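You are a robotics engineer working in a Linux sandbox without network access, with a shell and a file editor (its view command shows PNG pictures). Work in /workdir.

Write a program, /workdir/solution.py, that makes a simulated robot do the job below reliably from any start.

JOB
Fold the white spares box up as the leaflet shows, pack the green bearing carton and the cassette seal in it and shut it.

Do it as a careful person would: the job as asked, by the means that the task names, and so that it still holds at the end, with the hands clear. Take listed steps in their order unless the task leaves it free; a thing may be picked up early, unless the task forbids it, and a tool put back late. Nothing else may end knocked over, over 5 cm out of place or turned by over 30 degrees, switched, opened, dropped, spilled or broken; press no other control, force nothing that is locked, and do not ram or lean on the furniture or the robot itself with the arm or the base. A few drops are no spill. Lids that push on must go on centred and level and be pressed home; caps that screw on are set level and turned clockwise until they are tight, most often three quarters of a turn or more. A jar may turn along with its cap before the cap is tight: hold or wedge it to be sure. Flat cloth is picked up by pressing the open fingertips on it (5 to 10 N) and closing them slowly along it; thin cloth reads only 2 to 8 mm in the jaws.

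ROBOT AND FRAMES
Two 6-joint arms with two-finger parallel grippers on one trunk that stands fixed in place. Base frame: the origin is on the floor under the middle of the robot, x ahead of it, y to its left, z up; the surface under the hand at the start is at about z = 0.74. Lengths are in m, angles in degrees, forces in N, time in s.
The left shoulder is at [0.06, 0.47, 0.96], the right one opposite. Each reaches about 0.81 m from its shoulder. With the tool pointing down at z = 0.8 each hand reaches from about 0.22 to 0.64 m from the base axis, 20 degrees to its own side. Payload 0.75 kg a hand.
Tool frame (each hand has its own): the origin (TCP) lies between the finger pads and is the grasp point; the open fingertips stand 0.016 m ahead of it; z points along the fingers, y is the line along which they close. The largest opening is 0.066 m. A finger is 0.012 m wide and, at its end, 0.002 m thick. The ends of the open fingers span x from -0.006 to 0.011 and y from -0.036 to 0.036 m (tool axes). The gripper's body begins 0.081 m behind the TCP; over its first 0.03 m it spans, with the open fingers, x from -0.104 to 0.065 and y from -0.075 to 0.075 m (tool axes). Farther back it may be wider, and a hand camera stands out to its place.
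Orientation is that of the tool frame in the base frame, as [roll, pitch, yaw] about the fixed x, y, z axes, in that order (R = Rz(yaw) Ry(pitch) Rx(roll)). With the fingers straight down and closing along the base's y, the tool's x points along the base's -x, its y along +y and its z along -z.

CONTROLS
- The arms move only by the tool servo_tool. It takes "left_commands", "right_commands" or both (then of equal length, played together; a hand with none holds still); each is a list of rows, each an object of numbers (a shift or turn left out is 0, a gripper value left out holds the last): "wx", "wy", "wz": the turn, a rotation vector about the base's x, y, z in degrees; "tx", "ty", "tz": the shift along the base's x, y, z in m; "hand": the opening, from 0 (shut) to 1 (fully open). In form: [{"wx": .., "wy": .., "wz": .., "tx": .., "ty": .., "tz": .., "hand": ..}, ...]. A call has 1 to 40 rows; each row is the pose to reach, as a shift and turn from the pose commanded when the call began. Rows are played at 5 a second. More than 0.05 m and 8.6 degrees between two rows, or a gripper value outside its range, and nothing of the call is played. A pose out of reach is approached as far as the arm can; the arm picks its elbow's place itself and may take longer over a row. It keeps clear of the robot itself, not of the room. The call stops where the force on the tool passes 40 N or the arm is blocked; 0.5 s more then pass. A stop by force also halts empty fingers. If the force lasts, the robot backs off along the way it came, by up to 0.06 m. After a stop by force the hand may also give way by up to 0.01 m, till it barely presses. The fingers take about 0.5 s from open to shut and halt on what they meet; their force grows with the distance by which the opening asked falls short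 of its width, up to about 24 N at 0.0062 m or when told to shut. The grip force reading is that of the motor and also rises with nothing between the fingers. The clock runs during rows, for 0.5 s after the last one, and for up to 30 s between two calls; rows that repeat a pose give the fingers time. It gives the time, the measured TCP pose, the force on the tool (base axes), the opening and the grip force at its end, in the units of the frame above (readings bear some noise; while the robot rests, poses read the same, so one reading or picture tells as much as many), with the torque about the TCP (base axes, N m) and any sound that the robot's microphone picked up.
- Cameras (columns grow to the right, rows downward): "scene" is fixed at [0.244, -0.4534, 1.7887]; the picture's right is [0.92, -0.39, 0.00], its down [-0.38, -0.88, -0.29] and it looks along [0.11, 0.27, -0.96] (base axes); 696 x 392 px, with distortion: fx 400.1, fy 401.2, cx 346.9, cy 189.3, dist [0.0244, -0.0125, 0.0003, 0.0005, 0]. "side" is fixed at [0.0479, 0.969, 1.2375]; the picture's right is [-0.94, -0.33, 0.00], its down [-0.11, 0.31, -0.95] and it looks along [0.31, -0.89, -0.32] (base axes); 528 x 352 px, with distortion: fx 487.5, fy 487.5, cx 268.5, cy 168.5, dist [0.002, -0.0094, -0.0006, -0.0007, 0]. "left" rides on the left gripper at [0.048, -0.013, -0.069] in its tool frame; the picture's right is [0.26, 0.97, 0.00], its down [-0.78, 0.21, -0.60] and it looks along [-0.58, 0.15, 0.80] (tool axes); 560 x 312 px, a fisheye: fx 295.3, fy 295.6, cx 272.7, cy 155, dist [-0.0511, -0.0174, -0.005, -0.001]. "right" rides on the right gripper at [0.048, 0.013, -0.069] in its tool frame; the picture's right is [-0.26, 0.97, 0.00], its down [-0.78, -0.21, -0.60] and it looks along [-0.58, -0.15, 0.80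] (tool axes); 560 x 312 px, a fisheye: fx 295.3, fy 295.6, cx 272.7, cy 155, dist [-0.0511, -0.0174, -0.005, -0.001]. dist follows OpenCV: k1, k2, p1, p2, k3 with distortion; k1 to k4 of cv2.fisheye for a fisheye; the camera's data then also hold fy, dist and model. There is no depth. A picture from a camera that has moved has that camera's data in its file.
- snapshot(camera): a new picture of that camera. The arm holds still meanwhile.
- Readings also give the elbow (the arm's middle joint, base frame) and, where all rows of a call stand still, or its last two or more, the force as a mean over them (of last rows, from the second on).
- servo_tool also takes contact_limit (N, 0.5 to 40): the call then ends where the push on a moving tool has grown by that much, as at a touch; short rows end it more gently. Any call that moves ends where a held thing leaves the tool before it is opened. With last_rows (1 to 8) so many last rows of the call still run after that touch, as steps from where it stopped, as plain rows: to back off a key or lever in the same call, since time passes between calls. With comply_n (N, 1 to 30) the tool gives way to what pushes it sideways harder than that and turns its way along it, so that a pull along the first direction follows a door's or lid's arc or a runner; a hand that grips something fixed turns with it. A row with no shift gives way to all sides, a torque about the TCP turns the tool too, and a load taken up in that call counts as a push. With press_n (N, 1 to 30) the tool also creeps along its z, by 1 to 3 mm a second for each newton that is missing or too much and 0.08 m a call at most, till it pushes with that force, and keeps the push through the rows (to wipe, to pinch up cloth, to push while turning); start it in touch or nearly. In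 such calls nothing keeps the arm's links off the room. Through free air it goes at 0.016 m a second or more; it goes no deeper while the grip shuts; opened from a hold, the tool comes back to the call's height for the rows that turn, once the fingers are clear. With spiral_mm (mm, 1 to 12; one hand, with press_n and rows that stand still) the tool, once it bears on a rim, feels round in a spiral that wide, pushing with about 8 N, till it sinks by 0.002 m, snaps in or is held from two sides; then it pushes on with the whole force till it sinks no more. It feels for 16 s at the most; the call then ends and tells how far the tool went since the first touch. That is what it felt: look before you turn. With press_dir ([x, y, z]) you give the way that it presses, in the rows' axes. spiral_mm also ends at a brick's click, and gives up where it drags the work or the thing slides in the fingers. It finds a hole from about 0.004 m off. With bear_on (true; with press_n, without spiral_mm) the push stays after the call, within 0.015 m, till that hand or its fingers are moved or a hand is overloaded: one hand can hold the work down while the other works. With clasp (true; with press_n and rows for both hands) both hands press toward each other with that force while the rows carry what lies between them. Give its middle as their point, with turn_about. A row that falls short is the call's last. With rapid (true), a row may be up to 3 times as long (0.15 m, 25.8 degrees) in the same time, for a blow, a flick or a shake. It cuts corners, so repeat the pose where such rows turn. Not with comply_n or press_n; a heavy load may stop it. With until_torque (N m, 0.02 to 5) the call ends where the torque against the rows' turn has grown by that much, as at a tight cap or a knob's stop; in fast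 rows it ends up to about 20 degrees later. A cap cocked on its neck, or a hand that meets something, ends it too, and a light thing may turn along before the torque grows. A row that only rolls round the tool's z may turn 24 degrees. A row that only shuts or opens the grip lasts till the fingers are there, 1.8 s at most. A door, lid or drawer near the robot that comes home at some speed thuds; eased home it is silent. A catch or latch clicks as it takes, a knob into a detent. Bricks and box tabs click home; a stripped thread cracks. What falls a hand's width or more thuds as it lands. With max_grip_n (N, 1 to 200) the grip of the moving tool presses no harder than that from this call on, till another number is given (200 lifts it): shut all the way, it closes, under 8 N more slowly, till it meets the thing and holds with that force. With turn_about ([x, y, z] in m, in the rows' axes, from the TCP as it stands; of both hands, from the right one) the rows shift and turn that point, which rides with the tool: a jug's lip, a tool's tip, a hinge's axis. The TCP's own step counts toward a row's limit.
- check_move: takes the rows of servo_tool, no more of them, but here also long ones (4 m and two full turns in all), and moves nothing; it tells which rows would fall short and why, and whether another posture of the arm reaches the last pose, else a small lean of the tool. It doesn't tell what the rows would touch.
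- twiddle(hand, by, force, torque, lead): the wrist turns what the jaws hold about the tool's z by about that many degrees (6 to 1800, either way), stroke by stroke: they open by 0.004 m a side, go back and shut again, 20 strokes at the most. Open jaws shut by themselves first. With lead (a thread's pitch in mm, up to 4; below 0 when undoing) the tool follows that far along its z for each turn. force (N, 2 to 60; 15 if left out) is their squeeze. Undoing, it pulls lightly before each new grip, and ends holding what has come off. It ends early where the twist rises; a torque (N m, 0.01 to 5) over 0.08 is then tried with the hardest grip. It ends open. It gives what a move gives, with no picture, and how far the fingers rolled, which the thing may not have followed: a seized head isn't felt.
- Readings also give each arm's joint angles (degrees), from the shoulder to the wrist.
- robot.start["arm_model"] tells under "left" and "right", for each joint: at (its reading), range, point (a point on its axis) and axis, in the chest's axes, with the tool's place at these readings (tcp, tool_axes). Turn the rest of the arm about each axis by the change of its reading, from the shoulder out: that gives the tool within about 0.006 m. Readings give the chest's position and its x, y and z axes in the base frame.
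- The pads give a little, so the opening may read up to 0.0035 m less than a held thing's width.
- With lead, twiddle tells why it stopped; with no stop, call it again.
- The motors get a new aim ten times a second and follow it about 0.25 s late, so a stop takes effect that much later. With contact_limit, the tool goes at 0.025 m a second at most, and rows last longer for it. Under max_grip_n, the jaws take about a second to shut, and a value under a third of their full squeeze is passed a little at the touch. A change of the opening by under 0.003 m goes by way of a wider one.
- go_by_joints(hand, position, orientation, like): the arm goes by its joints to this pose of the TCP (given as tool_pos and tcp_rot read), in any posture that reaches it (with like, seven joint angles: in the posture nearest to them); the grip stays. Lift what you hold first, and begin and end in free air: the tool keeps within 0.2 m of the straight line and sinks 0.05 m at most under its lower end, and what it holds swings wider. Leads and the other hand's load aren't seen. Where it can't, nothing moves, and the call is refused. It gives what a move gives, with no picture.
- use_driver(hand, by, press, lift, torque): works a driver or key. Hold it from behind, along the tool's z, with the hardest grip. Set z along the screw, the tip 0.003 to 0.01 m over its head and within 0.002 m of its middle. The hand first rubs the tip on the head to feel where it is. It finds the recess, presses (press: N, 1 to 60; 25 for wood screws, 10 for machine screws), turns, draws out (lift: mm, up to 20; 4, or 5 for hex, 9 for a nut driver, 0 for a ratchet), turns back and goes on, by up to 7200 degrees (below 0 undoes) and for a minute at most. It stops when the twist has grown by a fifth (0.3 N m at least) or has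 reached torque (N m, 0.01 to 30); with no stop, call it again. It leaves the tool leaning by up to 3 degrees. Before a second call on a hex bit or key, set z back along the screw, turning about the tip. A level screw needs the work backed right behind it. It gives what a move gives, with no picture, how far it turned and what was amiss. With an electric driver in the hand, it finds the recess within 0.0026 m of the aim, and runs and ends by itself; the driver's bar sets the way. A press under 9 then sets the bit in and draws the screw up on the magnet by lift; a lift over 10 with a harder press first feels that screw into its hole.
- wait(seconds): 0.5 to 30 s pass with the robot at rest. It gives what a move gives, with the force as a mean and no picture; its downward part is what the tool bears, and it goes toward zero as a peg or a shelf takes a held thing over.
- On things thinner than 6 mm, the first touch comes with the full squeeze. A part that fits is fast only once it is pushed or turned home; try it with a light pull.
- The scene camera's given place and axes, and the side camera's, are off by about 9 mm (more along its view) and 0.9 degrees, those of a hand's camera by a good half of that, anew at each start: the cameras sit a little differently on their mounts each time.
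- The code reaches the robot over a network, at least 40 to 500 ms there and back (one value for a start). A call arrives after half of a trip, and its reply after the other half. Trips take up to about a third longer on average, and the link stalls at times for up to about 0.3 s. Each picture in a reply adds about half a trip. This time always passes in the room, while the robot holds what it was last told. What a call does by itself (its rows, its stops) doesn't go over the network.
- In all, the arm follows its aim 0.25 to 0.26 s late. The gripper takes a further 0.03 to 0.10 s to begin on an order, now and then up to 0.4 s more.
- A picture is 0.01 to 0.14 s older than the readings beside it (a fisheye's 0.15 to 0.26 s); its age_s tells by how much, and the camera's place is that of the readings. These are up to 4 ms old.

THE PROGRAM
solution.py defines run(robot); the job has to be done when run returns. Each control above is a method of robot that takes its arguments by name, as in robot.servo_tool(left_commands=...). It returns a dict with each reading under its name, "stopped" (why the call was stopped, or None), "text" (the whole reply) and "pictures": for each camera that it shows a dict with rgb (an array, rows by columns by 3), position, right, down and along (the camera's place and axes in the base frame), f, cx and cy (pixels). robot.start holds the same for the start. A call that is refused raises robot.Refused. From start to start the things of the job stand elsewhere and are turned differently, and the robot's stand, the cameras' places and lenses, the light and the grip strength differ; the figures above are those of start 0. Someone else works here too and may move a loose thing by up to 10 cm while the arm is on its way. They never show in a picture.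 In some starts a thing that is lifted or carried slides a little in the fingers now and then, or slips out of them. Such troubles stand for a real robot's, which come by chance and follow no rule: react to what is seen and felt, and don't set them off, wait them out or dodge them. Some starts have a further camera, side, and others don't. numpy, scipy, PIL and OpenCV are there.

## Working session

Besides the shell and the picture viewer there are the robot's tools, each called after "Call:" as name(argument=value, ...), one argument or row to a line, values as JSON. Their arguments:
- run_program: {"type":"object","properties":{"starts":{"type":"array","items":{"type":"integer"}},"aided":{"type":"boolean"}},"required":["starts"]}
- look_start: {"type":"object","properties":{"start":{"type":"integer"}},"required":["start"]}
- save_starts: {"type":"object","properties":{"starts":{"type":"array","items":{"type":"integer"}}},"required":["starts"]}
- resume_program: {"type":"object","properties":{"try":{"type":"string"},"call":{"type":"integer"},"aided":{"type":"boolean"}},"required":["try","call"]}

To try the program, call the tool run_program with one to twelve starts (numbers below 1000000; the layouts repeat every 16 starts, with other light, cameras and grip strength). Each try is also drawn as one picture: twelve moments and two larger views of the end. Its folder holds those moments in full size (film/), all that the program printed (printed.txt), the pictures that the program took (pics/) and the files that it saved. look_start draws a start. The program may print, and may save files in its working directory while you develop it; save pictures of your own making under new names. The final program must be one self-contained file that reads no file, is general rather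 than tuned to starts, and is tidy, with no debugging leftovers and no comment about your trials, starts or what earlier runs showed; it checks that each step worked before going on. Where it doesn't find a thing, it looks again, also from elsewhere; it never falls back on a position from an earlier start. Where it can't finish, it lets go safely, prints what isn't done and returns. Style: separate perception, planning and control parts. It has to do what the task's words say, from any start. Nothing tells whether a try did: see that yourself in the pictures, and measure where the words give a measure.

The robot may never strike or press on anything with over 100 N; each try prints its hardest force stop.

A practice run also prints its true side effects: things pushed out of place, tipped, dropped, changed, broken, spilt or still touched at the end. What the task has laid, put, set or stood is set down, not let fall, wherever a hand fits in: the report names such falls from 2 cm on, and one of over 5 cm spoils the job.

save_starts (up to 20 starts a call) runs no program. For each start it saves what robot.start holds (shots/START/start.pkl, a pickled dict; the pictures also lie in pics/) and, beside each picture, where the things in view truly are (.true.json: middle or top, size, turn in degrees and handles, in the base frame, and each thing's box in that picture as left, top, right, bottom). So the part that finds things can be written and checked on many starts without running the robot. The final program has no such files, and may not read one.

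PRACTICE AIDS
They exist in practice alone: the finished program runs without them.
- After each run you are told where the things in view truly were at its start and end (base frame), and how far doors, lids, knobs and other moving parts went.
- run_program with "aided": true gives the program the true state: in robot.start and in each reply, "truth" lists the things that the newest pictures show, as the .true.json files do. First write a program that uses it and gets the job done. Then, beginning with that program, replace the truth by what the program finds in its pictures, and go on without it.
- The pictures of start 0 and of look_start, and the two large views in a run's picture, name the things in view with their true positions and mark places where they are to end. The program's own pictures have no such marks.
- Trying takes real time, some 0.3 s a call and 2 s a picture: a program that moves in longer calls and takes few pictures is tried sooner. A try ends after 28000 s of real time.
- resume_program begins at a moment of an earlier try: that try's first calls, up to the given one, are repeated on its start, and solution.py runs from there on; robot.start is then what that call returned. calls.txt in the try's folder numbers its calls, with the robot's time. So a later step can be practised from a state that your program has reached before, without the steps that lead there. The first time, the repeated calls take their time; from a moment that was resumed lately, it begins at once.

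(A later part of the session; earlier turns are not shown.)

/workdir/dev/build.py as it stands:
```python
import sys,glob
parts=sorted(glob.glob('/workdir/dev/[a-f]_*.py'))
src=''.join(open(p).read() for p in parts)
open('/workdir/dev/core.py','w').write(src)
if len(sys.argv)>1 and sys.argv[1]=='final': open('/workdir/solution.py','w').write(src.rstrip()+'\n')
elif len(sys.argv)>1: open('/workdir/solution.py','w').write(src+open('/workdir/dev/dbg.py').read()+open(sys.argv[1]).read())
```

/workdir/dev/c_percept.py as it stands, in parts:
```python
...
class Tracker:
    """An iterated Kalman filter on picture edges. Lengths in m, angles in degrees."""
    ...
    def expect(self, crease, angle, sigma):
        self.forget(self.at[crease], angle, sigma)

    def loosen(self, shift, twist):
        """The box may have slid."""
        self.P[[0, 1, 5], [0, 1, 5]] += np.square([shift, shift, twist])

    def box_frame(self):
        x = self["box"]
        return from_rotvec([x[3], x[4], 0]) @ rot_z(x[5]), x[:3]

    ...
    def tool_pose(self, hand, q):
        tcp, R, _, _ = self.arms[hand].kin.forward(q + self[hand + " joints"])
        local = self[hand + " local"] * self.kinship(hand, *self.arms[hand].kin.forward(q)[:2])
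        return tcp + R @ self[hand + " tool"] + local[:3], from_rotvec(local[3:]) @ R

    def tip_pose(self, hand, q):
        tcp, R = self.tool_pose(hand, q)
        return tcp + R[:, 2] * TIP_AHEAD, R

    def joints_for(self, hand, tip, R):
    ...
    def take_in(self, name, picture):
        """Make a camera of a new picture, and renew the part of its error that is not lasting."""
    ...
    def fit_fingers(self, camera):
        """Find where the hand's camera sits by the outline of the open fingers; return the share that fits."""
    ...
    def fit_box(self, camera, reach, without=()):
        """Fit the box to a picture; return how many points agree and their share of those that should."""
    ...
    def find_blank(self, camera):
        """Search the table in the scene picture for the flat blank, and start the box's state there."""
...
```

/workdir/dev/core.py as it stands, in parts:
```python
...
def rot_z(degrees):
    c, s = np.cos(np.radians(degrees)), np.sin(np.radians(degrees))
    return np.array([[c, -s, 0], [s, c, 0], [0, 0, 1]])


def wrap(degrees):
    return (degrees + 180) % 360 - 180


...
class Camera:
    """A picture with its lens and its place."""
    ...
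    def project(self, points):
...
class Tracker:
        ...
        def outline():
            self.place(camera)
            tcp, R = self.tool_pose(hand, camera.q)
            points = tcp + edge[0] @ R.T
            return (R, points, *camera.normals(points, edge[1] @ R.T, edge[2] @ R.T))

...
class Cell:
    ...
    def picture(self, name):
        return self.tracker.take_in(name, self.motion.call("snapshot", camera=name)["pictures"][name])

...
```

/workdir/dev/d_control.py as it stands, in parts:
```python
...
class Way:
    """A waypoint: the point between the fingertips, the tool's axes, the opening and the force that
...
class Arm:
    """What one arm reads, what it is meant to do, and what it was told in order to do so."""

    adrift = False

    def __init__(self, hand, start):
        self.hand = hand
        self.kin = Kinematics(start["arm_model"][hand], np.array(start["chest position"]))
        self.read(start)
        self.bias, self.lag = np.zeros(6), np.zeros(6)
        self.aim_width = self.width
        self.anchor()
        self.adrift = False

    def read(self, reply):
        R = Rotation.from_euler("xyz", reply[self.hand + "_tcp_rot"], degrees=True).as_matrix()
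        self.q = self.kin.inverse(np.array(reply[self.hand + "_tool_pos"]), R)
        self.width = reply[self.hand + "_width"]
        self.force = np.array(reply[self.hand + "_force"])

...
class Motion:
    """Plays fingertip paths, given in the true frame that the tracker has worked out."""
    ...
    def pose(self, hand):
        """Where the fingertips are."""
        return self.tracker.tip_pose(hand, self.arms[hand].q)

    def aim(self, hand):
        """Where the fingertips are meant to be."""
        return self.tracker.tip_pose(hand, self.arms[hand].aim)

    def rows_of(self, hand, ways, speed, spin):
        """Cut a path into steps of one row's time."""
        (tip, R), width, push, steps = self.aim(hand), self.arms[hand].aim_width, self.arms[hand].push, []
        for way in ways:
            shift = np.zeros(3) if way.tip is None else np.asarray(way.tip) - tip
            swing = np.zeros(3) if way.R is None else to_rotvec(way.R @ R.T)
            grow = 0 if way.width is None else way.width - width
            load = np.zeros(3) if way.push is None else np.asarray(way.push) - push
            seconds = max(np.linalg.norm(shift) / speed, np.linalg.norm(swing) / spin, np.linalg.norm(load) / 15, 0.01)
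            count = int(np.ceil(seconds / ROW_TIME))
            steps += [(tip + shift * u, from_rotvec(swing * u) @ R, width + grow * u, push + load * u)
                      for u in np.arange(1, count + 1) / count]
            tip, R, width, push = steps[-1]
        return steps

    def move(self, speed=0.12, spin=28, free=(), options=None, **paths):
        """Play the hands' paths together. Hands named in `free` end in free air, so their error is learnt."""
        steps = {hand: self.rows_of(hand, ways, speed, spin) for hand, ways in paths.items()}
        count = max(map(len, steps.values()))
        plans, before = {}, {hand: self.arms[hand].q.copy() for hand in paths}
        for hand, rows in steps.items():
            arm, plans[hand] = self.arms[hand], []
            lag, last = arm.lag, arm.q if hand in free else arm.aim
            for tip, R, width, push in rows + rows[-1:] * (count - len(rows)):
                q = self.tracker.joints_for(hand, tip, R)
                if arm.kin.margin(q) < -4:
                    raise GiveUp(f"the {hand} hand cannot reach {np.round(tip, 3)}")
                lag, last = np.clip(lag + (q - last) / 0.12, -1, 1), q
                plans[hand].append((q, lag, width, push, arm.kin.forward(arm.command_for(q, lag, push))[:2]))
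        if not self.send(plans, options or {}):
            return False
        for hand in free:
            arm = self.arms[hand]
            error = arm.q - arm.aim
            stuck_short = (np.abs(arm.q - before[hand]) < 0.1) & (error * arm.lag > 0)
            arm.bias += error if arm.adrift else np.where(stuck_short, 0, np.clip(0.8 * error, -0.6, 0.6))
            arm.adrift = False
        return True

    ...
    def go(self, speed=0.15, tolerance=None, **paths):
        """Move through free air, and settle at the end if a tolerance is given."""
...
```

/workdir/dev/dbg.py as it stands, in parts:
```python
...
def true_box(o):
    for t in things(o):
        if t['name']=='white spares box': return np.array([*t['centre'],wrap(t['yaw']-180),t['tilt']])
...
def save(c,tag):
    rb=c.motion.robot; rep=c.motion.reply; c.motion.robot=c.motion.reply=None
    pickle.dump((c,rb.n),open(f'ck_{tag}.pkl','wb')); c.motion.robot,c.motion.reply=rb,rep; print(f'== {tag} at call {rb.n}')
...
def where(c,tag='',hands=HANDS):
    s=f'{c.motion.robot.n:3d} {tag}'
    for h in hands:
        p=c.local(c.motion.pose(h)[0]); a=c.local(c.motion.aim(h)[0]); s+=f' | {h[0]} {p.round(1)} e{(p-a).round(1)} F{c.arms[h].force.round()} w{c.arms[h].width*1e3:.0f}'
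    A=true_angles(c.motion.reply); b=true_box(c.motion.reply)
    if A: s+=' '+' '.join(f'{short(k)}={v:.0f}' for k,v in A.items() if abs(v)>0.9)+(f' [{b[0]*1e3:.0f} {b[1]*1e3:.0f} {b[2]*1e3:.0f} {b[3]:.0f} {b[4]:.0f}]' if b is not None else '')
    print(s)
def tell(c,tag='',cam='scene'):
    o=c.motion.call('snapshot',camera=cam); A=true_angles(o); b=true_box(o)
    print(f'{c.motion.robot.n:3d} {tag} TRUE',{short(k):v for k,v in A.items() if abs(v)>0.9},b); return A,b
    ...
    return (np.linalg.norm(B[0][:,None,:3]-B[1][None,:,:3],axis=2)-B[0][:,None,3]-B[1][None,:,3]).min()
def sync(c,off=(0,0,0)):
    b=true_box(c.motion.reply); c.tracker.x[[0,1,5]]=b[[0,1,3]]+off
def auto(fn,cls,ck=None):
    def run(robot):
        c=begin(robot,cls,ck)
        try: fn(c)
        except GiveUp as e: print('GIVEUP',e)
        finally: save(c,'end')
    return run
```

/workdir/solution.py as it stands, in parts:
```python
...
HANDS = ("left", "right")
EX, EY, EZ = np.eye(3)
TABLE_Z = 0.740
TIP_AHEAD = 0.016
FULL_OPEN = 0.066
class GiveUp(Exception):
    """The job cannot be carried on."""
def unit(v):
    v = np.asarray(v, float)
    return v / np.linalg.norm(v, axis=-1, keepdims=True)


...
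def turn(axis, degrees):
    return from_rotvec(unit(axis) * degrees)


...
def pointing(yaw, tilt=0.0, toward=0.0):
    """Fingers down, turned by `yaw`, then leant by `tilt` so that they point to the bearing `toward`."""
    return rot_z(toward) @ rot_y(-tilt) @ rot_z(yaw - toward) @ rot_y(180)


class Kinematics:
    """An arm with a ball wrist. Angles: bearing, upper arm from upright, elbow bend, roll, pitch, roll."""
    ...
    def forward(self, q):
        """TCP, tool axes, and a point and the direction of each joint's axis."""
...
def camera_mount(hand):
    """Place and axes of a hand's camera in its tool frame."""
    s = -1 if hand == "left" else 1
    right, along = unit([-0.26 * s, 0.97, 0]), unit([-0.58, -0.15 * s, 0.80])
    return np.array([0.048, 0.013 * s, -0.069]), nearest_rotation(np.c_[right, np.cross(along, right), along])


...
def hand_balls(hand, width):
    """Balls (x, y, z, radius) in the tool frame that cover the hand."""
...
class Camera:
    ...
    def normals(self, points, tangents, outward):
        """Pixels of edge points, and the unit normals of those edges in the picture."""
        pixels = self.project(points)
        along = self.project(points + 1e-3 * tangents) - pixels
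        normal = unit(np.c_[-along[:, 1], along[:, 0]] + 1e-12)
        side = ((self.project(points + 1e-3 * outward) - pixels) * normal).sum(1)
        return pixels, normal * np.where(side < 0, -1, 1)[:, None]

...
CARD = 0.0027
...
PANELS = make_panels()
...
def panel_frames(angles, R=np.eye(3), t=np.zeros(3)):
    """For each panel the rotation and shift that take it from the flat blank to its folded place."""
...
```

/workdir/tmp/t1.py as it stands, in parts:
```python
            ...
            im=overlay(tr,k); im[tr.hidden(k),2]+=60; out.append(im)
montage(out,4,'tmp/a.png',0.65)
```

```bash
cd /workdir; python - <<'E'
s=open('dev/d_control.py').read()
if '    adrift = False\n\n    def __init__(self, hand, start)' not in s:
    s=s.replace('''in order to do so."""

    def __init__(self, hand, start)''','''in order to do so."""

    adrift = False

    def __init__(self, hand, start)''')
open('dev/d_control.py','w').write(s)
E
grep -n adrift dev/d_control.py; head -5 tmp/x.py; python dev/build.py tmp/x.py
```

```text
23:    adrift = False
32:        self.adrift = False
42:        self.aim, self.lag, self.push, self.adrift = self.q.copy(), np.zeros(6), np.zeros(3), True
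109:            arm.bias += error if arm.adrift else np.where(stuck_short, 0, np.clip(0.8 * error, -0.6, 0.6))
110:            arm.adrift = False
SPEC={'far':((96.5,-20),0,50),'near':((-96.5,-20),180,50),'far wing':((92,-262),0,42),'near wing':((-92,-262),180,42),'flap':((0,-344),-90,43)}
def trial(c,name,N,start,push,fast,a=12,top=32,H='right'):
    m=c.motion; arm=c.arms[H]; off=(0,-.002,-.3)
    c0,bear,L=SPEC[name]; c0=np.r_[c0,0]; n=rot_z(bear)@EX
    def pose(a,phi,w,z,yaw): return c.at(*(c0-a*n+EZ*z+w/2*(np.cos(phi*RAD)*n+np.sin(phi*RAD)*EZ))),c.lean(yaw,phi,bear)
```

Call:
resume_program(
  try="011_start7",
  call=16,
  aided=true,
)

```text
start 7: the program ran to its end; ended at 132 s after 60 calls; force stops 0; side effects: none; picture: runs/023_start7/film.png
truly, at the start (base frame, m): white spares box middle [0.389, -0.094, 0.741], turned 180.0 degrees; green bearing carton middle [0.58, 0.174, 0.754], turned 51.0 degrees; white spares box inside top [0.389, -0.096, 0.743], turned 180.0 degrees; cassette seal middle [0.509, 0.238, 0.752], turned -132.0 degrees; teal t-shirt middle [0.423, 0.552, 0.794], its own corners (two of the hem, then the upper outer ends) [[0.483, 0.559, 0.746], [0.472, 0.585, 0.745], [0.504, 0.553, 0.758], [0.461, 0.648, 0.783]], the middle of its top edge [0.403, 0.602, 0.848], 10% lying open; white spares box right side middle [0.267, -0.093, 0.741], turned to 0.0 degrees (shut 90.0, open 0.0); white spares box right back ear middle [0.267, -0.219, 0.741], turned to 0.0 degrees (shut 90.0, open 0.0); white spares box back wall middle [0.388, -0.221, 0.741], turned to -0.0 degrees (shut 90.0, open 0.0); white spares box right front ear middle [0.269, 0.034, 0.741], turned to -0.0 degrees (shut 90.0, open 0.0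); white spares box front wall middle [0.39, 0.033, 0.741], turned to -0.0 degrees (shut 90.0, open 0.0); white spares box left side middle [0.511, -0.095, 0.741], turned to 0.0 degrees (shut 90.0, open 0.0); white spares box left back ear middle [0.51, -0.221, 0.741], turned to 0.0 degrees (shut 90.0, open 0.0); white spares box right lid wing middle [0.275, -0.345, 0.741], turned to 0.0 degrees (shut 90.0, open 0.0); white spares box lid middle [0.387, -0.342, 0.741], turned to 0.0 degrees (shut 90.0, open 0.0); grey laundry tote middle [0.53, 0.54, 0.782], turned 180.0 degrees; white spares box wall top middle [0.39, 0.061, 0.741], turned to -0.0 degrees (shut 90.0, open 0.0)
truly, at the end (base frame, m): white spares box middle [0.321, -0.081, 0.742], turned 176.0 degrees; green bearing carton middle [0.58, 0.174, 0.754], turned 51.0 degrees; white spares box inside top [0.321, -0.082, 0.743], turned 176.0 degrees; cassette seal middle [0.509, 0.238, 0.752], turned -132.0 degrees; white spares box left side middle [0.443, -0.089, 0.742], turned to -0.3 degrees (shut 90.0, open 0.0); white spares box left back ear middle [0.433, -0.215, 0.742], turned to 1.1 degrees (shut 90.0, open 0.0); white spares box left front ear middle [0.451, 0.038, 0.742], turned to 1.0 degrees (shut 90.0, open 0.0); white spares box back wall middle [0.312, -0.207, 0.742], turned to -0.0 degrees (shut 90.0, open 0.0); white spares box front wall middle [0.33, 0.046, 0.742], turned to 0.1 degrees (shut 90.0, open 0.0); white spares box wall top middle [0.332, 0.074, 0.742], turned to 0.1 degrees (shut 90.0, open 0.0); white spares box left lid wing middle [0.415, -0.34, 0.742], turned to 0.3 degrees (shut 90.0, open 0.0); white spares box inner wall middle [0.334, 0.102, 0.742], turned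 to 0.0 degrees (shut 90.0, open 0.0); white spares box right side middle [0.2, -0.072, 0.741], turned to -0.0 degrees (shut 90.0, open 0.0); white spares box lid middle [0.304, -0.328, 0.742], turned to 0.0 degrees (shut 90.0, open 0.0); white spares box right back ear middle [0.191, -0.198, 0.742], turned to 0.3 degrees (shut 90.0, open 0.0); teal t-shirt middle [0.423, 0.552, 0.794], its own corners (two of the hem, then the upper outer ends) [[0.483, 0.559, 0.746], [0.472, 0.585, 0.745], [0.504, 0.553, 0.758], [0.461, 0.648, 0.783]], the middle of its top edge [0.403, 0.602, 0.848], 10% lying open
truly, parts that move: white spares box right side turns from 90 (shut) to 0 (open) degrees: 0 at the start, 0 to 0 on the way, -0 at the end; white spares box right back ear turns from 90 (shut) to 0 (open) degrees: 0 at the start, 0 to 0.6 on the way, 0.3 at the end; white spares box back wall turns from 90 (shut) to 0 (open) degrees: -0 at the start, -0.1 to 0.1 on the way, -0 at the end; white spares box right front ear turns from 90 (shut) to 0 (open) degrees: -0 at the start, -0.2 to 0.1 on the way, -0.2 at the end; white spares box front wall turns from 90 (shut) to 0 (open) degrees: -0 at the start, -0 to 0.4 on the way, 0.1 at the end; white spares box left side turns from 90 (shut) to 0 (open) degrees: 0 at the start, -0.3 to 0.1 on the way, -0.3 at the end; white spares box left back ear turns from 90 (shut) to 0 (open) degrees: 0 at the start, 0 to 1.2 on the way, 1.1 at the end; white spares box right lid wing turns from 90 (shut) to 0 (open) degrees: 0 at the start, 0 to 0 on the way, 0 at the end
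3 push 16 fast 0 yaw 90
   23 down    [-11.    6.2  53.2   0.9] w64.5 g0.1 F[-15. -10.  24.] ang 0.1 [ 0.39  -0.094 -1.   ]
   level -2.8 zo 0.9 zi 4.1
   24 pinch   [ 1.8  4.2 43.2  1.2] w41.5 g2.3 F[-1. -1.  7.] ang -0.0 [ 0.384 -0.096  0.   ]
   26 end     [-14.   46.5  51.7  40.3] w66.0 g0.1 F[ 4.  1. -4.] ang -0.0 [ 0.366 -0.096  0.   ]
 27  TRUE {'ffe': 1.3} [ 0.366 -0.096  0.742  0.     0.   ]
## far N 13 start -3 push 16 fast 0 yaw 90
   34 down    [-12.1   6.2  52.2   0.9] w64.5 g0.1 F[-16. -10.  24.] ang 0.1 [ 0.366 -0.097  0.   ]
   level -2.6 zo 1.1 zi 4.1
   35 pinch   [ 2.4  4.1 45.3  1.3] w43.0 g8.2 F[7. 5. 6.] ang 0.1 [ 0.364 -0.097 -1.   ]
   37 end     [-10.6  52.3  55.2  47.1] w66.0 g0.1 F[ 9.  8. -3.] ang -0.2 [ 0.342 -0.098 -1.   ]
 38  TRUE {} [ 0.342 -0.098  0.742 -1.     0.   ]
## far N 11 start -3 push 16 fast 1 yaw 90
   45 down    [-9.3  5.5 55.6  0.7] w65.0 g0.1 F[-12.  -9.  23.] ang 0.1 [ 0.342 -0.098 -1.   ]
   level -2.6 zo 1.0 zi 4.0
   46 pinch   [ 3.1  4.4 51.   1.4] w48.0 g2.5 F[6. 5. 9.] ang 0.0 [ 0.343 -0.099 -1.   ]
   47 phi 32  [-6.1  4.4 13.5 14.3] w22.0 g0.0 F[4. 5. 3.] ang 0.0 [ 0.332 -0.096 -4.   ]
   49 end     [-18.5  40.1  38.4  72.5] w65.5 g0.1 F[ 1. -0. -5.] ang 0.1 [ 0.324 -0.095 -4.   ]
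 50  TRUE {} [ 0.324 -0.095  0.742 -4.     0.   ]
## far N 14 start -6 push 16 fast 1 yaw 90
   55 down    [-9.4  8.4 54.2  1.1] w64.0 g0.1 F[-16. -10.  29.] ang 0.1 [ 0.324 -0.095 -4.   ]
   level -2.5 zo 1.2 zi 4.1
   56 pinch   [ 9.7  5.2 48.2  1.4] w38.7 g2.1 F[ 8.  7. 11.] ang 0.1 [ 0.324 -0.095 -4.   ]
   58 end     [-14.   45.9  51.3  36.3] w66.0 g0.1 F[ 0.  1. -4.] ang -0.2 [ 0.324 -0.09  -3.   ]
 59  TRUE {} [ 0.324 -0.09   0.742 -3.     0.   ]
## far N 8 start -3 push 14 fast 1 yaw 90
   65 down    [-10.7   6.   53.9   1. ] w64.8 g0.1 F[-12.  -9.  21.] ang 0.1 [ 0.324 -0.09  -3.   ]
   level -2.6 zo 1.1 zi 4.1
   66 pinch   [ 4.5  4.2 46.9  1.3] w42.5 g5.0 F[9. 8. 5.] ang 0.1 [ 0.323 -0.09  -3.   ]
   68 end     [-13.2  48.3  52.3  42.1] w65.8 g0.1 F[ 0.  0. -6.] ang -0.1 [ 0.325 -0.086 -4.   ]
 69  TRUE {} [ 0.325 -0.086  0.742 -4.     0.   ]
## far N 18 start -6 push 18 fast 1 yaw 90
   73 down    [-9.2  8.  54.4  1.1] w64.0 g0.1 F[-16. -12.  31.] ang 0.1 [ 0.325 -0.086 -4.   ]
   level -2.6 zo 1.2 zi 4.2
   74 pinch   [17.7  4.2 44.5  1.7] w27.0 g7.3 F[ 4.  3. 12.] ang -0.0 [ 0.322 -0.086 -4.   ]
   76 end     [-13.2  44.6  52.1  34.9] w66.0 g0.0 F[-0. -1. -6.] ang -0.3 [ 0.321 -0.081 -4.   ]
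== end at call 76
```

```bash
cd /workdir; cat > tmp/lay.py <<'E'
import sys,json,pickle,glob
sys.path.insert(0,'dev')
from core import *
ims=[]
for s in range(16):
    st=pickle.load(open(f'shots/{s}/start.pkl','rb'))
    T={}
    for f in glob.glob(f'shots/{s}/pics/*.true.json'):
        t=json.load(open(f))
        for x in (t['things'] if isinstance(t,dict) else t): T[x['name']]=x
    b=T['white spares box']; tr=T.get('blue order tray'); lf=T.get('box leaflet')
    def corners(x): return np.array([np.array(x['centre'])+rot_z(x['yaw'])@[i*x['size'][0]/2,j*x['size'][1]/2,0] for i,j in((1,1),(1,-1),(-1,-1),(-1,1))])[:,:2]
    print(s,b['centre'][:2],wrap(b['yaw']-180),'tray',tr and (tr['centre'][:2],tr['yaw'],corners(tr)[corners(tr)[:,1].argmin()].round(3)),'leaf',lf and (lf['centre'][:2],lf['yaw'],corners(lf)[:,0].min().round(3)),[n for n in T if 'spares' not in n and n not in('blue order tray','box leaflet','green bearing carton','cassette seal')])
    cam=Camera(st['pictures']['scene'])
    xs,ys=np.arange(0.95,0.0,-0.004),np.arange(0.6,-0.9,-0.004)
    g=np.stack([*np.meshgrid(xs,ys,indexing='ij'),np.full((len(xs),len(ys)),.74)],-1)
    px=cam.project(g).astype(np.float32)
    im=cv2.remap(cam.rgb[...,::-1].copy(),px[...,0],px[...,1],cv2.INTER_LINEAR)
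    im=(255*(im/255)**0.6).astype(np.uint8)
    for x in(.25,.45,.65): cv2.line(im,(0,int((.95-x)/.004)),(8,int((.95-x)/.004)),(0,0,255),1); cv2.line(im,(366,int((.95-x)/.004)),(374,int((.95-x)/.004)),(0,0,255),1)
    cv2.line(im,(150,0),(150,8),(0,0,255),1)
    cv2.putText(im,str(s),(4,16),0,.5,(0,255,255),1); ims.append(im)
cv2.imwrite('tmp/a.png',np.vstack([np.hstack(ims[i:i+4]) for i in range(0,16,4)]))
E
python tmp/lay.py
```

```text
0 [0.514, -0.236] -8.0 tray ([0.392, 0.135], -152.0, array([0.393, 0.016])) leaf ([0.778, -0.217], -88.0, np.float64(0.674)) []
1 [0.394, -0.088] -9.0 tray ([0.415, 0.232], -140.0, array([0.44 , 0.116])) leaf None []
2 [0.404, -0.057] 29.0 tray ([0.547, 0.255], 65.0, array([0.619, 0.161])) leaf None ['teal t-shirt', 'grey laundry tote']
3 [0.424, -0.259] -25.0 tray ([0.439, 0.111], -106.0, array([0.525, 0.029])) leaf None []
4 [0.414, -0.09] -40.0 tray None leaf None []
5 [0.387, -0.089] -13.0 tray ([0.453, 0.272], 71.0, array([0.534, 0.186])) leaf None []
6 [0.446, -0.064] -11.0 tray ([0.397, 0.351], 84.0, array([0.496, 0.285])) leaf None []
7 [0.389, -0.094] 0.0 tray None leaf None ['teal t-shirt', 'grey laundry tote']
8 [0.447, -0.102] -1.0 tray ([0.591, 0.278], 54.0, array([0.644, 0.172])) leaf None []
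9 [0.45, -0.102] -10.0 tray ([0.493, 0.287], 93.0, array([0.391, 0.227])) leaf None []
10 [0.402, -0.127] 7.0 tray ([0.521, 0.19], -74.0, array([0.435, 0.108])) leaf None []
11 [0.476, -0.253] -9.0 tray ([0.423, 0.134], -15.0, array([0.449, 0.018])) leaf None []
12 [0.446, -0.098] 2.0 tray ([0.497, 0.196], 100.0, array([0.403, 0.124])) leaf None []
13 [0.493, -0.195] 18.0 tray ([0.487, 0.131], -40.0, array([0.462, 0.015])) leaf None []
14 [0.461, -0.232] 11.0 tray ([0.396, 0.106], 58.0, array([0.456, 0.004])) leaf None []
15 [0.452, -0.087] -2.0 tray None leaf None ['teal t-shirt']
```

View /workdir/tmp/a.png

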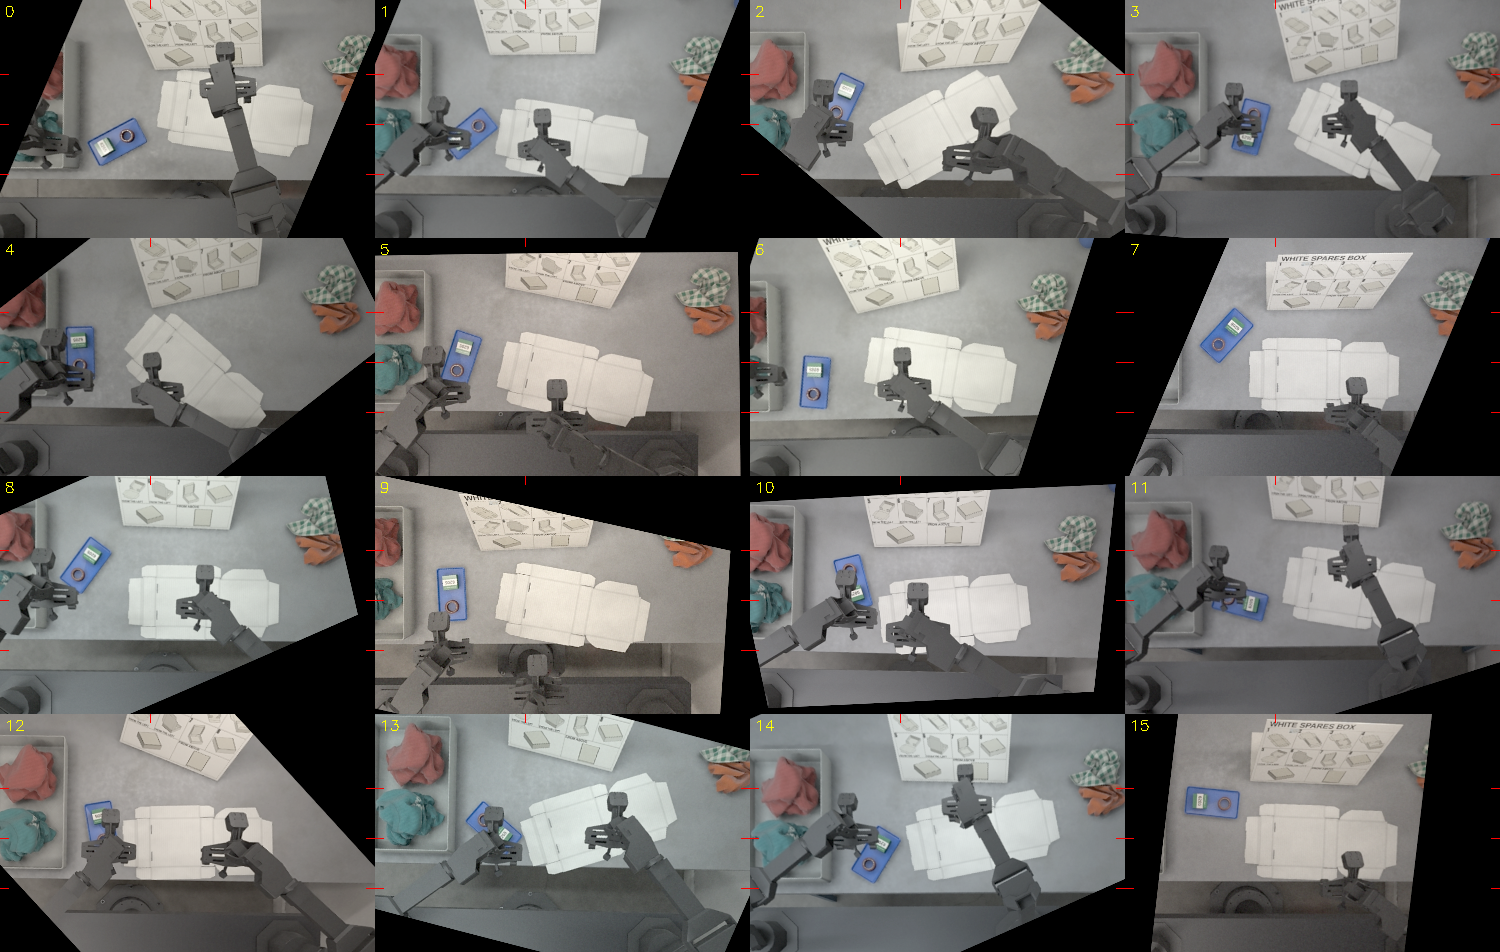

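```bash
cd /workdir; cat > dev/e_plan.py <<'E'
# ======================================================================================
# Planning: postures and free paths for the hands
# ======================================================================================

# Boxes (lowest and highest corner) that the arms keep out of: the robot's beam, the leaflet, the tote.
KEEP_OUT = np.array([[(-1, -1, 0), (0.185, 1, 0.88)], [(0.66, -0.55, 0), (1, 0.1, 0.79)],
                     [(0.69, -0.55, 0), (1, 0.1, 0.88)], [(0.72, -0.55, 0), (1, 0.1, 1.02)],
                     [(0.27, 0.385, 0), (0.85, 0.85, 0.88)]])
FINGER_BALLS = np.array([0, 1, 2, 5, 6, 7])


def bearing_of(v):
    return np.degrees(np.arctan2(v[1], v[0]))


def lowest_corner(R, width=0.0):
    """From the point between the fingertips to the fingertips' lowest corner."""
    corners = np.array([(x, y, 0) for x in (-0.0048, 0.0048) for y in (-width / 2 - 0.002, width / 2 + 0.002)]) @ R.T
    return corners[corners[:, 2] < corners[:, 2].min() + 3e-4].mean(0)


class Planner:
    """Finds postures and paths with room to spare. The frame of work is the box's (mm, z up from the table)."""

    def __init__(self, arms, tracker):
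        self.arms, self.tracker = arms, tracker

    def at(self, x, y, z):
        box = self.tracker["box"]
        return np.array([box[0], box[1], TABLE_Z]) + self.axes() @ np.array([x, y, z]) / 1000

    def axes(self):
        return rot_z(self.tracker["box"][5])

    def local(self, point):
        return (point - self.at(0, 0, 0)) @ self.axes() * 1000

    def lean(self, yaw, tilt=0.0, toward=0.0, sideways=0.0):
        """Tool axes in the box's frame, rolled by `sideways` about the level line along `toward`."""
        return self.axes() @ turn(rot_z(toward) @ EX, sideways) @ pointing(yaw, tilt, toward)

    def hinge(self, crease, **angles):
        """A point on a crease and the direction about which it folds."""
        R, t = self.tracker.frames(**angles)[crease]
        return R @ PANELS[crease].pivot + t, R @ PANELS[crease].axis

    def joints(self, hand, way):
        return self.tracker.joints_for(hand, way.tip, way.R)

    def balls(self, hand, q, width):
        """Balls (x, y, z, radius) that cover the hand and the forearm."""
        tcp, R = self.tracker.tool_pose(hand, q)
        elbow, wrist = self.arms[hand].kin.forward(q + self.tracker[hand + " joints"])[2][2:4]
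        balls, u = hand_balls(hand, width), np.linspace(0, 1, 7)[:, None]
        return np.r_[np.c_[tcp + balls[:, :3] @ R.T, balls[:, 3]], np.c_[wrist + (elbow - wrist) * u, 0.04 + 0.02 * u]]

    def other_balls(self, hand, way=None):
        other = HANDS[hand == "left"]
        if way is None:
            return self.balls(other, self.arms[other].q, self.arms[other].width)
        return self.balls(other, self.joints(other, way), way.width)

    def room(self, hand, q, width, other, frames, touching=False):
        """Least clearance (mm) or joint margin (degrees) of a posture. Touching fingers do not count."""
        margin = Kinematics.margin(q)
        if margin < 0:
            return margin - 50
        balls = self.balls(hand, q, width)
        gaps = [(np.linalg.norm(balls[:, None, :3] - other[:, :3], axis=2) - balls[:, 3:] - other[:, 3]).min() - 0.012]
        outside = np.maximum(KEEP_OUT[:, 0] - balls[:, None, :3], balls[:, None, :3] - KEEP_OUT[:, 1])
        gaps.append((np.linalg.norm(np.maximum(outside, 0), axis=2) - balls[:, 3:]).min())
        if touching:
            balls = np.delete(balls, FINGER_BALLS, 0)
        gaps.append((balls[:, 2] - balls[:, 3]).min() - TABLE_Z)
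        for name, (R, t) in frames.items():
            spots = (balls[:, :3] - t) @ R
            beside = np.maximum((spots @ PANELS[name].normals.T - PANELS[name].limits).max(1), 0)
            gaps.append((np.hypot(beside, spots[:, 2]) - balls[:, 3]).min() - CARD / 2)
        return min(margin, 1000 * min(gaps))

    def choose(self, hand, options, others=(None,), enough=12):
        """Of options (cost, key, [(way, frames), ...]), the key of the one with most room for its cost."""
        other = np.vstack([self.other_balls(hand, way) for way in others])
        best = (-np.inf, None, -np.inf)
        for cost, key, path in sorted(options, key=lambda option: option[0]):
            room, last = enough, None
            for way, frames in path:
                if room - cost <= best[0]:
                    break
                q = self.joints(hand, way)
                jump = last is not None and np.abs(q - last).max() > 150
                room, last = -99 if jump else min(room, self.room(hand, q, way.width, other, frames, True)), q
            if room - cost > best[0]:
                best = (room - cost, key, room)
        self.least_room = best[2]
        if best[2] < -6:
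            raise GiveUp(f"the {hand} hand finds no posture with enough room")
        return best[1]

    def pin(self, hand, spots, others=(None,), states=None):
        """A posture for shut fingers pressing down on one of the spots, the first ones by choice."""
        states, options = states or [self.tracker.frames()], []
        for number, spot in enumerate(spots):
            away = bearing_of(spot - self.arms[hand].kin.shoulder)
            for tilt in (0, 12, 22, 30, 37, 43):
                for swerve in (0, -25, 25, -50, 50) if tilt else (0,):
                    for yaw in range(-120, 121, 30):
                        R = pointing(away + yaw, tilt, away + swerve)
                        way = Way(spot - lowest_corner(R), R, 0.0)
                        cost = number + tilt / 15 + abs(yaw) / 150 + abs(swerve) / 60
                        options.append((cost, way, [(way, frames) for frames in states]))
        return self.choose(hand, options, others)

    def route(self, hand, goal):
        """Waypoints through free air to `goal`, along straight lines in the joints."""
        arm, other, frames = self.arms[hand], self.other_balls(hand), self.tracker.frames()
        width = max(arm.width, goal.width)
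        start, end = arm.aim, self.joints(hand, goal)
        needed = [min(14, self.room(hand, q, width, other, frames) - 1) for q in (start, end)]

        def line(q0, q1):
            count = int(np.abs((q1 - q0) * [1, 1, 1, 0.4, 0.6, 0.3]).max() / 2.5) + 1
            return [q0 + (q1 - q0) * u for u in np.arange(1, count + 1) / count]

        def raised(q, height):
            tip, R = self.tracker.tip_pose(hand, q)
            return self.tracker.joints_for(hand, tip + height * EZ, R)

        def spare(q):
            need = min(14, *(n + 0.5 * np.abs(q - e)[:3].max() for n, e in zip(needed, (start, end))))
            return self.room(hand, q, width, other, frames) - need

        random, best = np.random.default_rng(0), (-np.inf, None)
        plans = [[]] + [[raised(start, h), raised(end, h)] for h in (0.03, 0.07, 0.12, 0.2)]
        for _ in range(80):
            middle = (start + end) / 2 + random.normal(0, [14, 10, 12, 15, 15, 15]) - [0, 14, 4, 0, 0, 0]
            plans.append([raised(start, random.uniform(0, 0.08)), middle, raised(end, random.uniform(0, 0.08))])
        for corners in plans:
            corners = [start, *corners, end]
            path, least = [q for q0, q1 in zip(corners, corners[1:]) for q in line(q0, q1)], np.inf
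            for q in path:
                least = min(least, spare(q))
                if least <= best[0]:
                    break
            best = max(best, (least, path), key=lambda entry: entry[0])
            if least >= 0:
                break
        if best[0] < -12:
            raise GiveUp(f"the {hand} hand finds no free path")
        return [Way(*self.tracker.tip_pose(hand, q), goal.width) for q in best[1]]

    def park(self, hand):
        s = 1 if hand == "left" else -1
        return Way(np.array([0.27, s * 0.42 - 0.13 * (s < 0), 0.99]), pointing(-20 * s), FULL_OPEN)

    def view(self, hand, target, yaw, distance):
        """A posture from which the hand's camera sees `target`, as steeply as the arm allows."""
        place, axes = camera_mount(hand)
        sight = unit(axes @ [0, -0.2, 1])
        other, frames = self.other_balls(hand), self.tracker.frames()
        for tilt in range(-24, 45, 3):
            R = pointing(yaw, tilt, yaw)
            way = Way(target - R @ (sight * distance + place - EZ * TIP_AHEAD), R, FULL_OPEN)
            if self.room(hand, self.joints(hand, way), FULL_OPEN, other, frames) > 8:
                return way
        return None


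E
cat > dev/f_task.py <<'E'
# ======================================================================================
# The job
# ======================================================================================

STATION = np.array([0.455, -0.235, 0.0])
TOP = 1000 * CARD


def swung(point, hinge, degrees):
    """A point turned about a hinge (pivot, axis)."""
    return hinge[0] + turn(hinge[1], degrees) @ (point - hinge[0])


class Cell:
    """Skills that the steps of the job share."""

    def __init__(self, robot):
        self.arms = {hand: Arm(hand, robot.start) for hand in HANDS}
        self.tracker = Tracker(self.arms)
        self.motion = Motion(robot, self.arms, self.tracker)
        self.plan = Planner(self.arms, self.tracker)

    def picture(self, name):
        return self.tracker.take_in(name, self.motion.call("snapshot", camera=name)["pictures"][name])

    def travel(self, hand, way, tolerance=None):
        self.motion.go(tolerance=tolerance, **{hand: self.plan.route(hand, way)})

    def hover(self, hand, way, height=0.02):
        self.travel(hand, Way(way.tip + height * EZ, way.R, way.width), 0.002)

    def press(self, force, **ways):
        """Set fingertips down and press."""
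        for hand, way in ways.items():
            self.hover(hand, way)
        self.motion.move(speed=0.05, **{hand: [Way(way.tip), Way(push=-force * EZ)] for hand, way in ways.items()})

    def let_go(self, *hands, by=0.03 * EZ):
        """Take the load off where the fingertips now are, and draw them away."""
        tips = {hand: self.motion.pose(hand)[0] for hand in hands}
        self.motion.move(speed=0.06, free=hands, **{hand: [Way(tip + 0.1 * by, push=np.zeros(3)), Way(tip + by)]
                                                    for hand, tip in tips.items()})

    def calibrate(self):
        tracker, motion, plan = self.tracker, self.motion, self.plan
        motion.go(**{hand: [plan.park(hand)] for hand in HANDS})
        camera = self.picture("scene")
        tracker.find_blank(camera)
        tracker.fit_box(camera, 8)
        for hand, views in (("right", [((0, -120), 20, 0.30), ((0, 0), 85, 0.24), ((60, -140), -25, 0.20)]),
                            ("left", [((0, 60), -55, 0.30), ((-30, 80), -110, 0.22), ((50, 120), -10, 0.20)])):
            for number, (spot, yaw, distance) in enumerate(views):
                way = plan.view(hand, plan.at(*spot, 0), yaw, distance)
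                if way is None:
                    continue
                self.travel(hand, way)
                camera = self.picture(hand)
                tracker.fit_fingers(camera)
                tracker.fit_box(camera, 45 if number == 0 else 26)
            self.travel(hand, plan.park(hand))

    def drag(self, goal, spots):
        """Slide the blank to `goal` (x, y, heading) under a fingertip of each hand."""
        plan, box = self.plan, self.tracker["box"]
        start, paths = np.array([box[0], box[1], box[5]]), {}
        places = [start + (goal - start) * u for u in np.linspace(0, 1, 7)]
        for hand, spot in spots.items():
            points = [np.array([x, y, TABLE_Z + CARD]) + rot_z(yaw) @ [*spot, 0] / 1000 for x, y, yaw in places]
            away, options = bearing_of(points[3] - self.arms[hand].kin.shoulder), []
            for tilt in range(0, 45, 6):
                R = pointing(away, tilt, away)
                ways = [Way(point - lowest_corner(R), R, 0.0) for point in points]
                options.append((tilt / 15, ways, [(way, {}) for way in ways]))
            paths[hand] = plan.choose(hand, options, [plan.park(HANDS[hand == "left"])])
        self.press(11, **{hand: ways[0] for hand, ways in paths.items()})
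        for ways in paths.values():
            for before, way in zip(ways, ways[1:]):
                way.push = 4.5 * unit(way.tip - before.tip + 1e-9) - 11 * EZ
        longest = max(np.linalg.norm(ways[-1].tip - ways[0].tip) for ways in paths.values())
        self.motion.together(1 + longest / 0.05, **{hand: ways[1:] for hand, ways in paths.items()})
        self.tracker.moved_to(goal, 0.01, 3)
        self.let_go(*HANDS)

    def start_side(self, side, holder, lifter, along, angle=42):
        """Give a side's crease its first set: pin the side and tip the rest of the blank up about it."""
        plan, motion, tracker = self.plan, self.motion, self.tracker
        s = 1 if side == "far" else -1
        pivot, axis = plan.hinge(side)
        hinge, opposite = (pivot, -axis), "near" if s > 0 else "far"
        R, t = tracker.frames()[opposite]
        edge = R @ [-s * 0.1465, along / 1000, 0] + t
        low = edge - min(0.007, edge[2] - TABLE_Z) * EZ

        def tipped(degrees):
            spin, (R0, t0) = turn(hinge[1], degrees), tracker.box_frame()
            return panel_frames({side: degrees}, spin @ R0, swung(t0, hinge, degrees))

        pin = plan.pin(holder, [plan.at(s * 110, y, TOP) for y in (along + 20, along)],
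                       [plan.park(lifter)], [tipped(0), tipped(angle)])
        inward, options = plan.axes() @ EX * s, []
        for yaw in (90, -90):
            for sideways in range(-40, 41, 8):
                R = plan.lean(yaw, 8, 90 - 90 * s, sideways)
                centre = FULL_OPEN / 2 * R[:, 1] * np.sign(R[:, 1] @ inward) + 0.0048 * abs(R[2, 0]) * EZ
                ways = [Way(swung(edge, hinge, a) + low - edge + centre, R, FULL_OPEN) for a in np.linspace(0, angle, 8)]
                options.append((abs(sideways) / 10, ways, [(way, {}) for way in ways[::7]]))
        ways = plan.choose(lifter, options, [pin])
        self.press(19, **{holder: pin})
        first = ways[0]
        outside = Way(first.tip - 0.009 * inward, first.R, FULL_OPEN)
        self.hover(lifter, outside)
        motion.move(speed=0.04, **{lifter: [Way(outside.tip - 0.001 * EZ, push=-3 * EZ)]})
        self.note("down")
        drop = min(motion.pose(lifter)[0][2] - first.tip[2], 0.004) * EZ
        motion.move(speed=0.03, **{lifter: [Way(first.tip + drop, push=-1.5 * EZ), Way(push=8 * inward - 1.5 * EZ)]})
        self.note("in")
        shift = motion.pose(lifter)[0] - first.tip
        for way, a in zip(ways, np.linspace(0, angle, 8)):
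            way.tip, way.push = way.tip + shift, turn(hinge[1], a) @ (7 * inward + 1.5 * EZ)
        for part in (ways[1:2], ways[2:5], ways[5:]):
            motion.move(speed=0.05, **{lifter: part})
            self.note("lift")
        motion.call("wait", seconds=6)
        motion.move(speed=0.07, **{lifter: ways[6:1:-1]})
        self.note("back")
        self.let_go(lifter, by=0.02 * (EZ - inward))
        self.note("off")
        self.let_go(holder)
        self.note("free")


E
python - <<'E'
s=open('/workdir/dev/d_control.py').read()
s=s.replace('''        steps = {hand: self.rows_of(hand, ways, speed, spin) for hand, ways in paths.items()}
        count =''','''        return self.play({hand: self.rows_of(hand, ways, speed, spin) for hand, ways in paths.items()}, free, options)

    def together(self, seconds, **paths):
        """Play paths of equally many waypoints in step with each other."""
        return self.play({hand: self.rows_of(hand, ways, None, None, seconds / len(ways)) for hand, ways in paths.items()})

    def play(self, steps, free=(), options=None):
        count =''')
s=s.replace("def rows_of(self, hand, ways, speed, spin):","def rows_of(self, hand, ways, speed, spin, each=None):")
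s=s.replace("seconds = max(np.linalg.norm(shift) / speed, np.linalg.norm(swing) / spin, np.linalg.norm(load) / 15, 0.01)","seconds = each or max(np.linalg.norm(shift) / speed, np.linalg.norm(swing) / spin,\n                                  np.linalg.norm(load) / 15, 0.01)")
s=s.replace("for hand in paths}\n        for hand, rows in steps.items()","for hand in steps}\n        for hand, rows in steps.items()")
s=s.replace("        self.adrift = False\n","",1)
open('/workdir/dev/d_control.py','w').write(s)
s=open('/workdir/dev/c_percept.py').read()
s=s.replace('''    def box_frame(self):''','''    def moved_to(self, place, shift, twist):
        self.x[[0, 1, 5]] = place
        self.loosen(shift, twist)

    def box_frame(self):''')
open('/workdir/dev/c_percept.py','w').write(s)
s=open('/workdir/dev/dbg.py').read()
s=s.replace("p=c.local(c.motion.pose(h)[0]); a=c.local(c.motion.aim(h)[0])","p=c.plan.local(c.motion.pose(h)[0]); a=c.plan.local(c.motion.aim(h)[0])")
s=s.replace('''def sync(c,off=(0,0,0)):
    b=true_box(c.motion.reply); c.tracker.x[[0,1,5]]=b[[0,1,3]]+off
''','''def sync(c,cam='scene'):
    A,b=tell(c,'sync',cam)
    if not hasattr(c,'off'): c.off=c.tracker.x[[0,1,5]]-b[[0,1,3]]; print('   offset',c.off)
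    c.tracker.x[[0,1,5]]=b[[0,1,3]]+c.off
    for k,v in A.items(): c.tracker.expect(k,v,1)
Cell.note=lambda c,tag,hands=HANDS: where(c,tag,hands)
_choose=Planner.choose
def _choose2(s,hand,options,*a,**k):
    t=time.time()
    try: r=_choose(s,hand,options,*a,**k)
    finally: w=s.least_room
    way=r if isinstance(r,Way) else r[0] if isinstance(r,(list,tuple)) and isinstance(r[0],Way) else None
    d=''
    if way is not None:
        R=s.axes().T@way.R; d=f'tip {s.local(way.tip).round()} tilt {np.degrees(np.arccos(-R[2,2])):.0f} to {bearing_of(R[:,2]):.0f} bracket {bearing_of(-R[:,0]):.0f}'
    print(f'    choose {hand} room {w:.0f} {d} ({time.time()-t:.1f}s)'); return r
Planner.choose=_choose2
''')
open('/workdir/dev/dbg.py','w').write(s)
E
cat > tmp/x.py <<'E'
def main(c):
    c.calibrate(); sync(c); save(c,'cal')
    c.drag(STATION,{'left':(0,125),'right':(0,-125)}); c.note('dragged'); sync(c); save(c,'drag')
    c.start_side('near','left','right',55); sync(c); save(c,'near')
    c.start_side('far','right','left',55); sync(c)
run=auto(main,Cell)
E
python dev/build.py tmp/x.py
cat > dev/fake.py <<'E'
"""Kinematic stand-in for the robot: checks plans offline. usage: fake.py  (runs solution.py's main with a perfect robot)"""
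import sys,pickle,runpy,numpy as np,os
from scipy.spatial.transform import Rotation
os.chdir('/workdir/tmp')
G={'__name__':'solx'}; import types; mod=types.ModuleType('solx'); sys.modules['solx']=mod; G=mod.__dict__
exec(compile(open('/workdir/solution.py').read(),'solution.py','exec'),G)
class Fake:
    class Refused(Exception): pass
    def __init__(s): s.start=pickle.load(open('/workdir/shots/11/start.pkl','rb')); s.rep={k:v for k,v in s.start.items() if k!='truth'}; s.rep['text']=''; s.rep['stopped']=None
    def __getattr__(s,name):
        return lambda **k: s.rep
def call(m,name,**k):
    m.robot.n+=1; m.reply=m.robot.r.rep; return m.reply
def send(m,plans,options):
    m.robot.n+=1
    for h,p in plans.items():
        a=m.arms[h]; a.aim,a.lag,a.aim_width,a.push,a.told=p[-1]; a.q=a.aim.copy(); a.width=a.aim_width
    return True
G['Motion'].call=call; G['Motion'].send=send
G['sync']=lambda c,*a,**k:None; G['tell']=lambda *a,**k:None; G['save']=lambda *a:None
G['Cell'].note=lambda *a,**k:None
def cal(c):
    c.tracker.x[[0,1,5]]=eval(os.environ.get('BOX','[0.476,-0.253,-9]'))
    c.motion.go(**{h:[c.plan.park(h)] for h in G['HANDS']})
G['Cell'].calibrate=cal
_b=G['begin']
def begin(robot,cls,ck=None):
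    c=_b(robot,cls,ck); c.motion.reply=robot.rep; return c
G['begin']=begin
G['run'](Fake())
E
python dev/fake.py
```

```text
GIVEUP the left hand finds no posture with enough room
```

```bash
cd /workdir; python - <<'E'
s=open('dev/dbg.py').read()
s=s.replace("    finally: w=s.least_room\n","    except GiveUp: print('    choose',hand,'failed',s.least_room); raise\n    w=s.least_room\n")
open('dev/dbg.py','w').write(s)
E
sed -i "s/'left':(0,125)/'left':(-30,180)/" tmp/x.py; python dev/build.py tmp/x.py; time python dev/fake.py
```

```text
    choose left room 5 tip [-27. 177.   6.] tilt 36 to -45 bracket -45 (0.0s)
    choose right room 12 tip [   0. -125.    3.] tilt 0 to 23 bracket 23 (0.0s)
    choose left room 4 tip [-109.   72.    6.] tilt 43 to -66 bracket -66 (0.1s)
    choose right room 4 tip [114.  53.   6.] tilt 33 to 105 bracket 90 (0.0s)
    choose right room 12 tip [115.  54.   4.] tilt 12 to 30 bracket -31 (0.1s)
    choose left failed -68.0
GIVEUP the left hand finds no posture with enough room
real	0m0.918s
user	0m1.069s
sys	0m0.040s
```

```bash
cd /workdir; cat > tmp/x.py <<'E'
def main(c):
    c.calibrate(); rooms=[]
    def ch(s,*a,**k):
        try: r=_choose(s,*a,**k)
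        except GiveUp: rooms.append(s.least_room); raise
        way=r if isinstance(r,Way) else r[0]
        rooms.append((round(s.least_room),round(np.degrees(np.arccos(-way.R[2,2]))))); return r
    Planner.choose=ch
    c.press=c.hover=c.let_go=lambda *a,**k:None; c.motion.move=lambda **k:None
    for th in(-15,-25,-35,-45):
        ymax=max((p.outline@rot_z(th).T)[:,1].max() for p in PANELS.values())
        for x in(.40,.43,.46):
            for al in(40,70):
                c.tracker.x[[0,1,5]]=x,-.012-ymax,th; rooms.clear()
                try:
                    c.tracker.expect('near',0,1); c.start_side('near','left','right',al); c.tracker.expect('near',19,1); c.start_side('far','right','left',al)
                except GiveUp: pass
                print(th,x,round(-.012-ymax,3),al,'pin x',c.plan.at(-146,al+20,0)[0].round(3),rooms)
run=auto(main,Cell)
E
python dev/build.py tmp/x.py; time python dev/fake.py
```

```text
-15 0.4 -0.234 40 pin x 0.275 [(9, 37), (12, 8), (12, 0), np.float64(-68.0)]
-15 0.4 -0.234 70 pin x 0.282 [(11, 30), (12, 11), (12, 12), (3, 41)]
-15 0.43 -0.234 40 pin x 0.305 [(6, 37), (12, 18), (12, 12), np.float64(-68.0)]
-15 0.43 -0.234 70 pin x 0.312 [(8, 30), (12, 25), (12, 12), np.float64(-68.0)]
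-15 0.46 -0.234 40 pin x 0.335 [(4, 43), (11, 33), (12, 12), np.float64(-68.0)]
-15 0.46 -0.234 70 pin x 0.342 [(8, 37), (5, 25), (12, 22), np.float64(-68.0)]
-25 0.4 -0.237 40 pin x 0.293 [(9, 37), (12, 8), (12, 0), np.float64(-68.0)]
-25 0.4 -0.237 70 pin x 0.306 [(11, 30), (12, 11), (12, 0), np.float64(-68.0)]
-25 0.43 -0.237 40 pin x 0.323 [(7, 37), (12, 11), (11, 0), np.float64(-68.0)]
-25 0.43 -0.237 70 pin x 0.336 [(8, 30), (12, 18), (12, 12), np.float64(-68.0)]
-25 0.46 -0.237 40 pin x 0.353 [(4, 37), (12, 18), (12, 12), np.float64(-68.0)]
-25 0.46 -0.237 70 pin x 0.366 [(8, 37), (11, 41), (12, 30), np.float64(-68.0)]
-35 0.4 -0.233 40 pin x 0.315 [(8, 30), (12, 8), (12, 0), np.float64(-68.0)]
-35 0.4 -0.233 70 pin x 0.332 [(11, 30), (12, 8), (12, 0), np.float64(-68.0)]
-35 0.43 -0.233 40 pin x 0.345 [(8, 37), (12, 8), (12, 0), np.float64(-68.0)]
-35 0.43 -0.233 70 pin x 0.362 [(8, 30), (12, 11), (12, 12), np.float64(-68.0)]
-35 0.46 -0.233 40 pin x 0.375 [(5, 37), (12, 11), (12, 12), np.float64(-68.0)]
-35 0.46 -0.233 70 pin x 0.392 [(8, 37), (12, 25), (12, 12), np.float64(-68.0)]
-45 0.4 -0.222 40 pin x 0.339 [(10, 30), (12, 8), (12, 0), np.float64(-68.0)]
-45 0.4 -0.222 70 pin x 0.36 [(11, 30), (12, 8), (12, 0), np.float64(-68.0)]
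-45 0.43 -0.222 40 pin x 0.369 [(9, 37), (12, 8), (12, 0), np.float64(-68.0)]
-45 0.43 -0.222 70 pin x 0.39 [(8, 30), (12, 11), (12, 12), np.float64(-68.0)]
-45 0.46 -0.222 40 pin x 0.399 [(6, 37), (12, 11), (12, 12), np.float64(-68.0)]
-45 0.46 -0.222 70 pin x 0.42 [(8, 37), (12, 18), (12, 12), np.float64(-68.0)]
real	0m5.092s
user	0m5.240s
sys	0m0.024s
```

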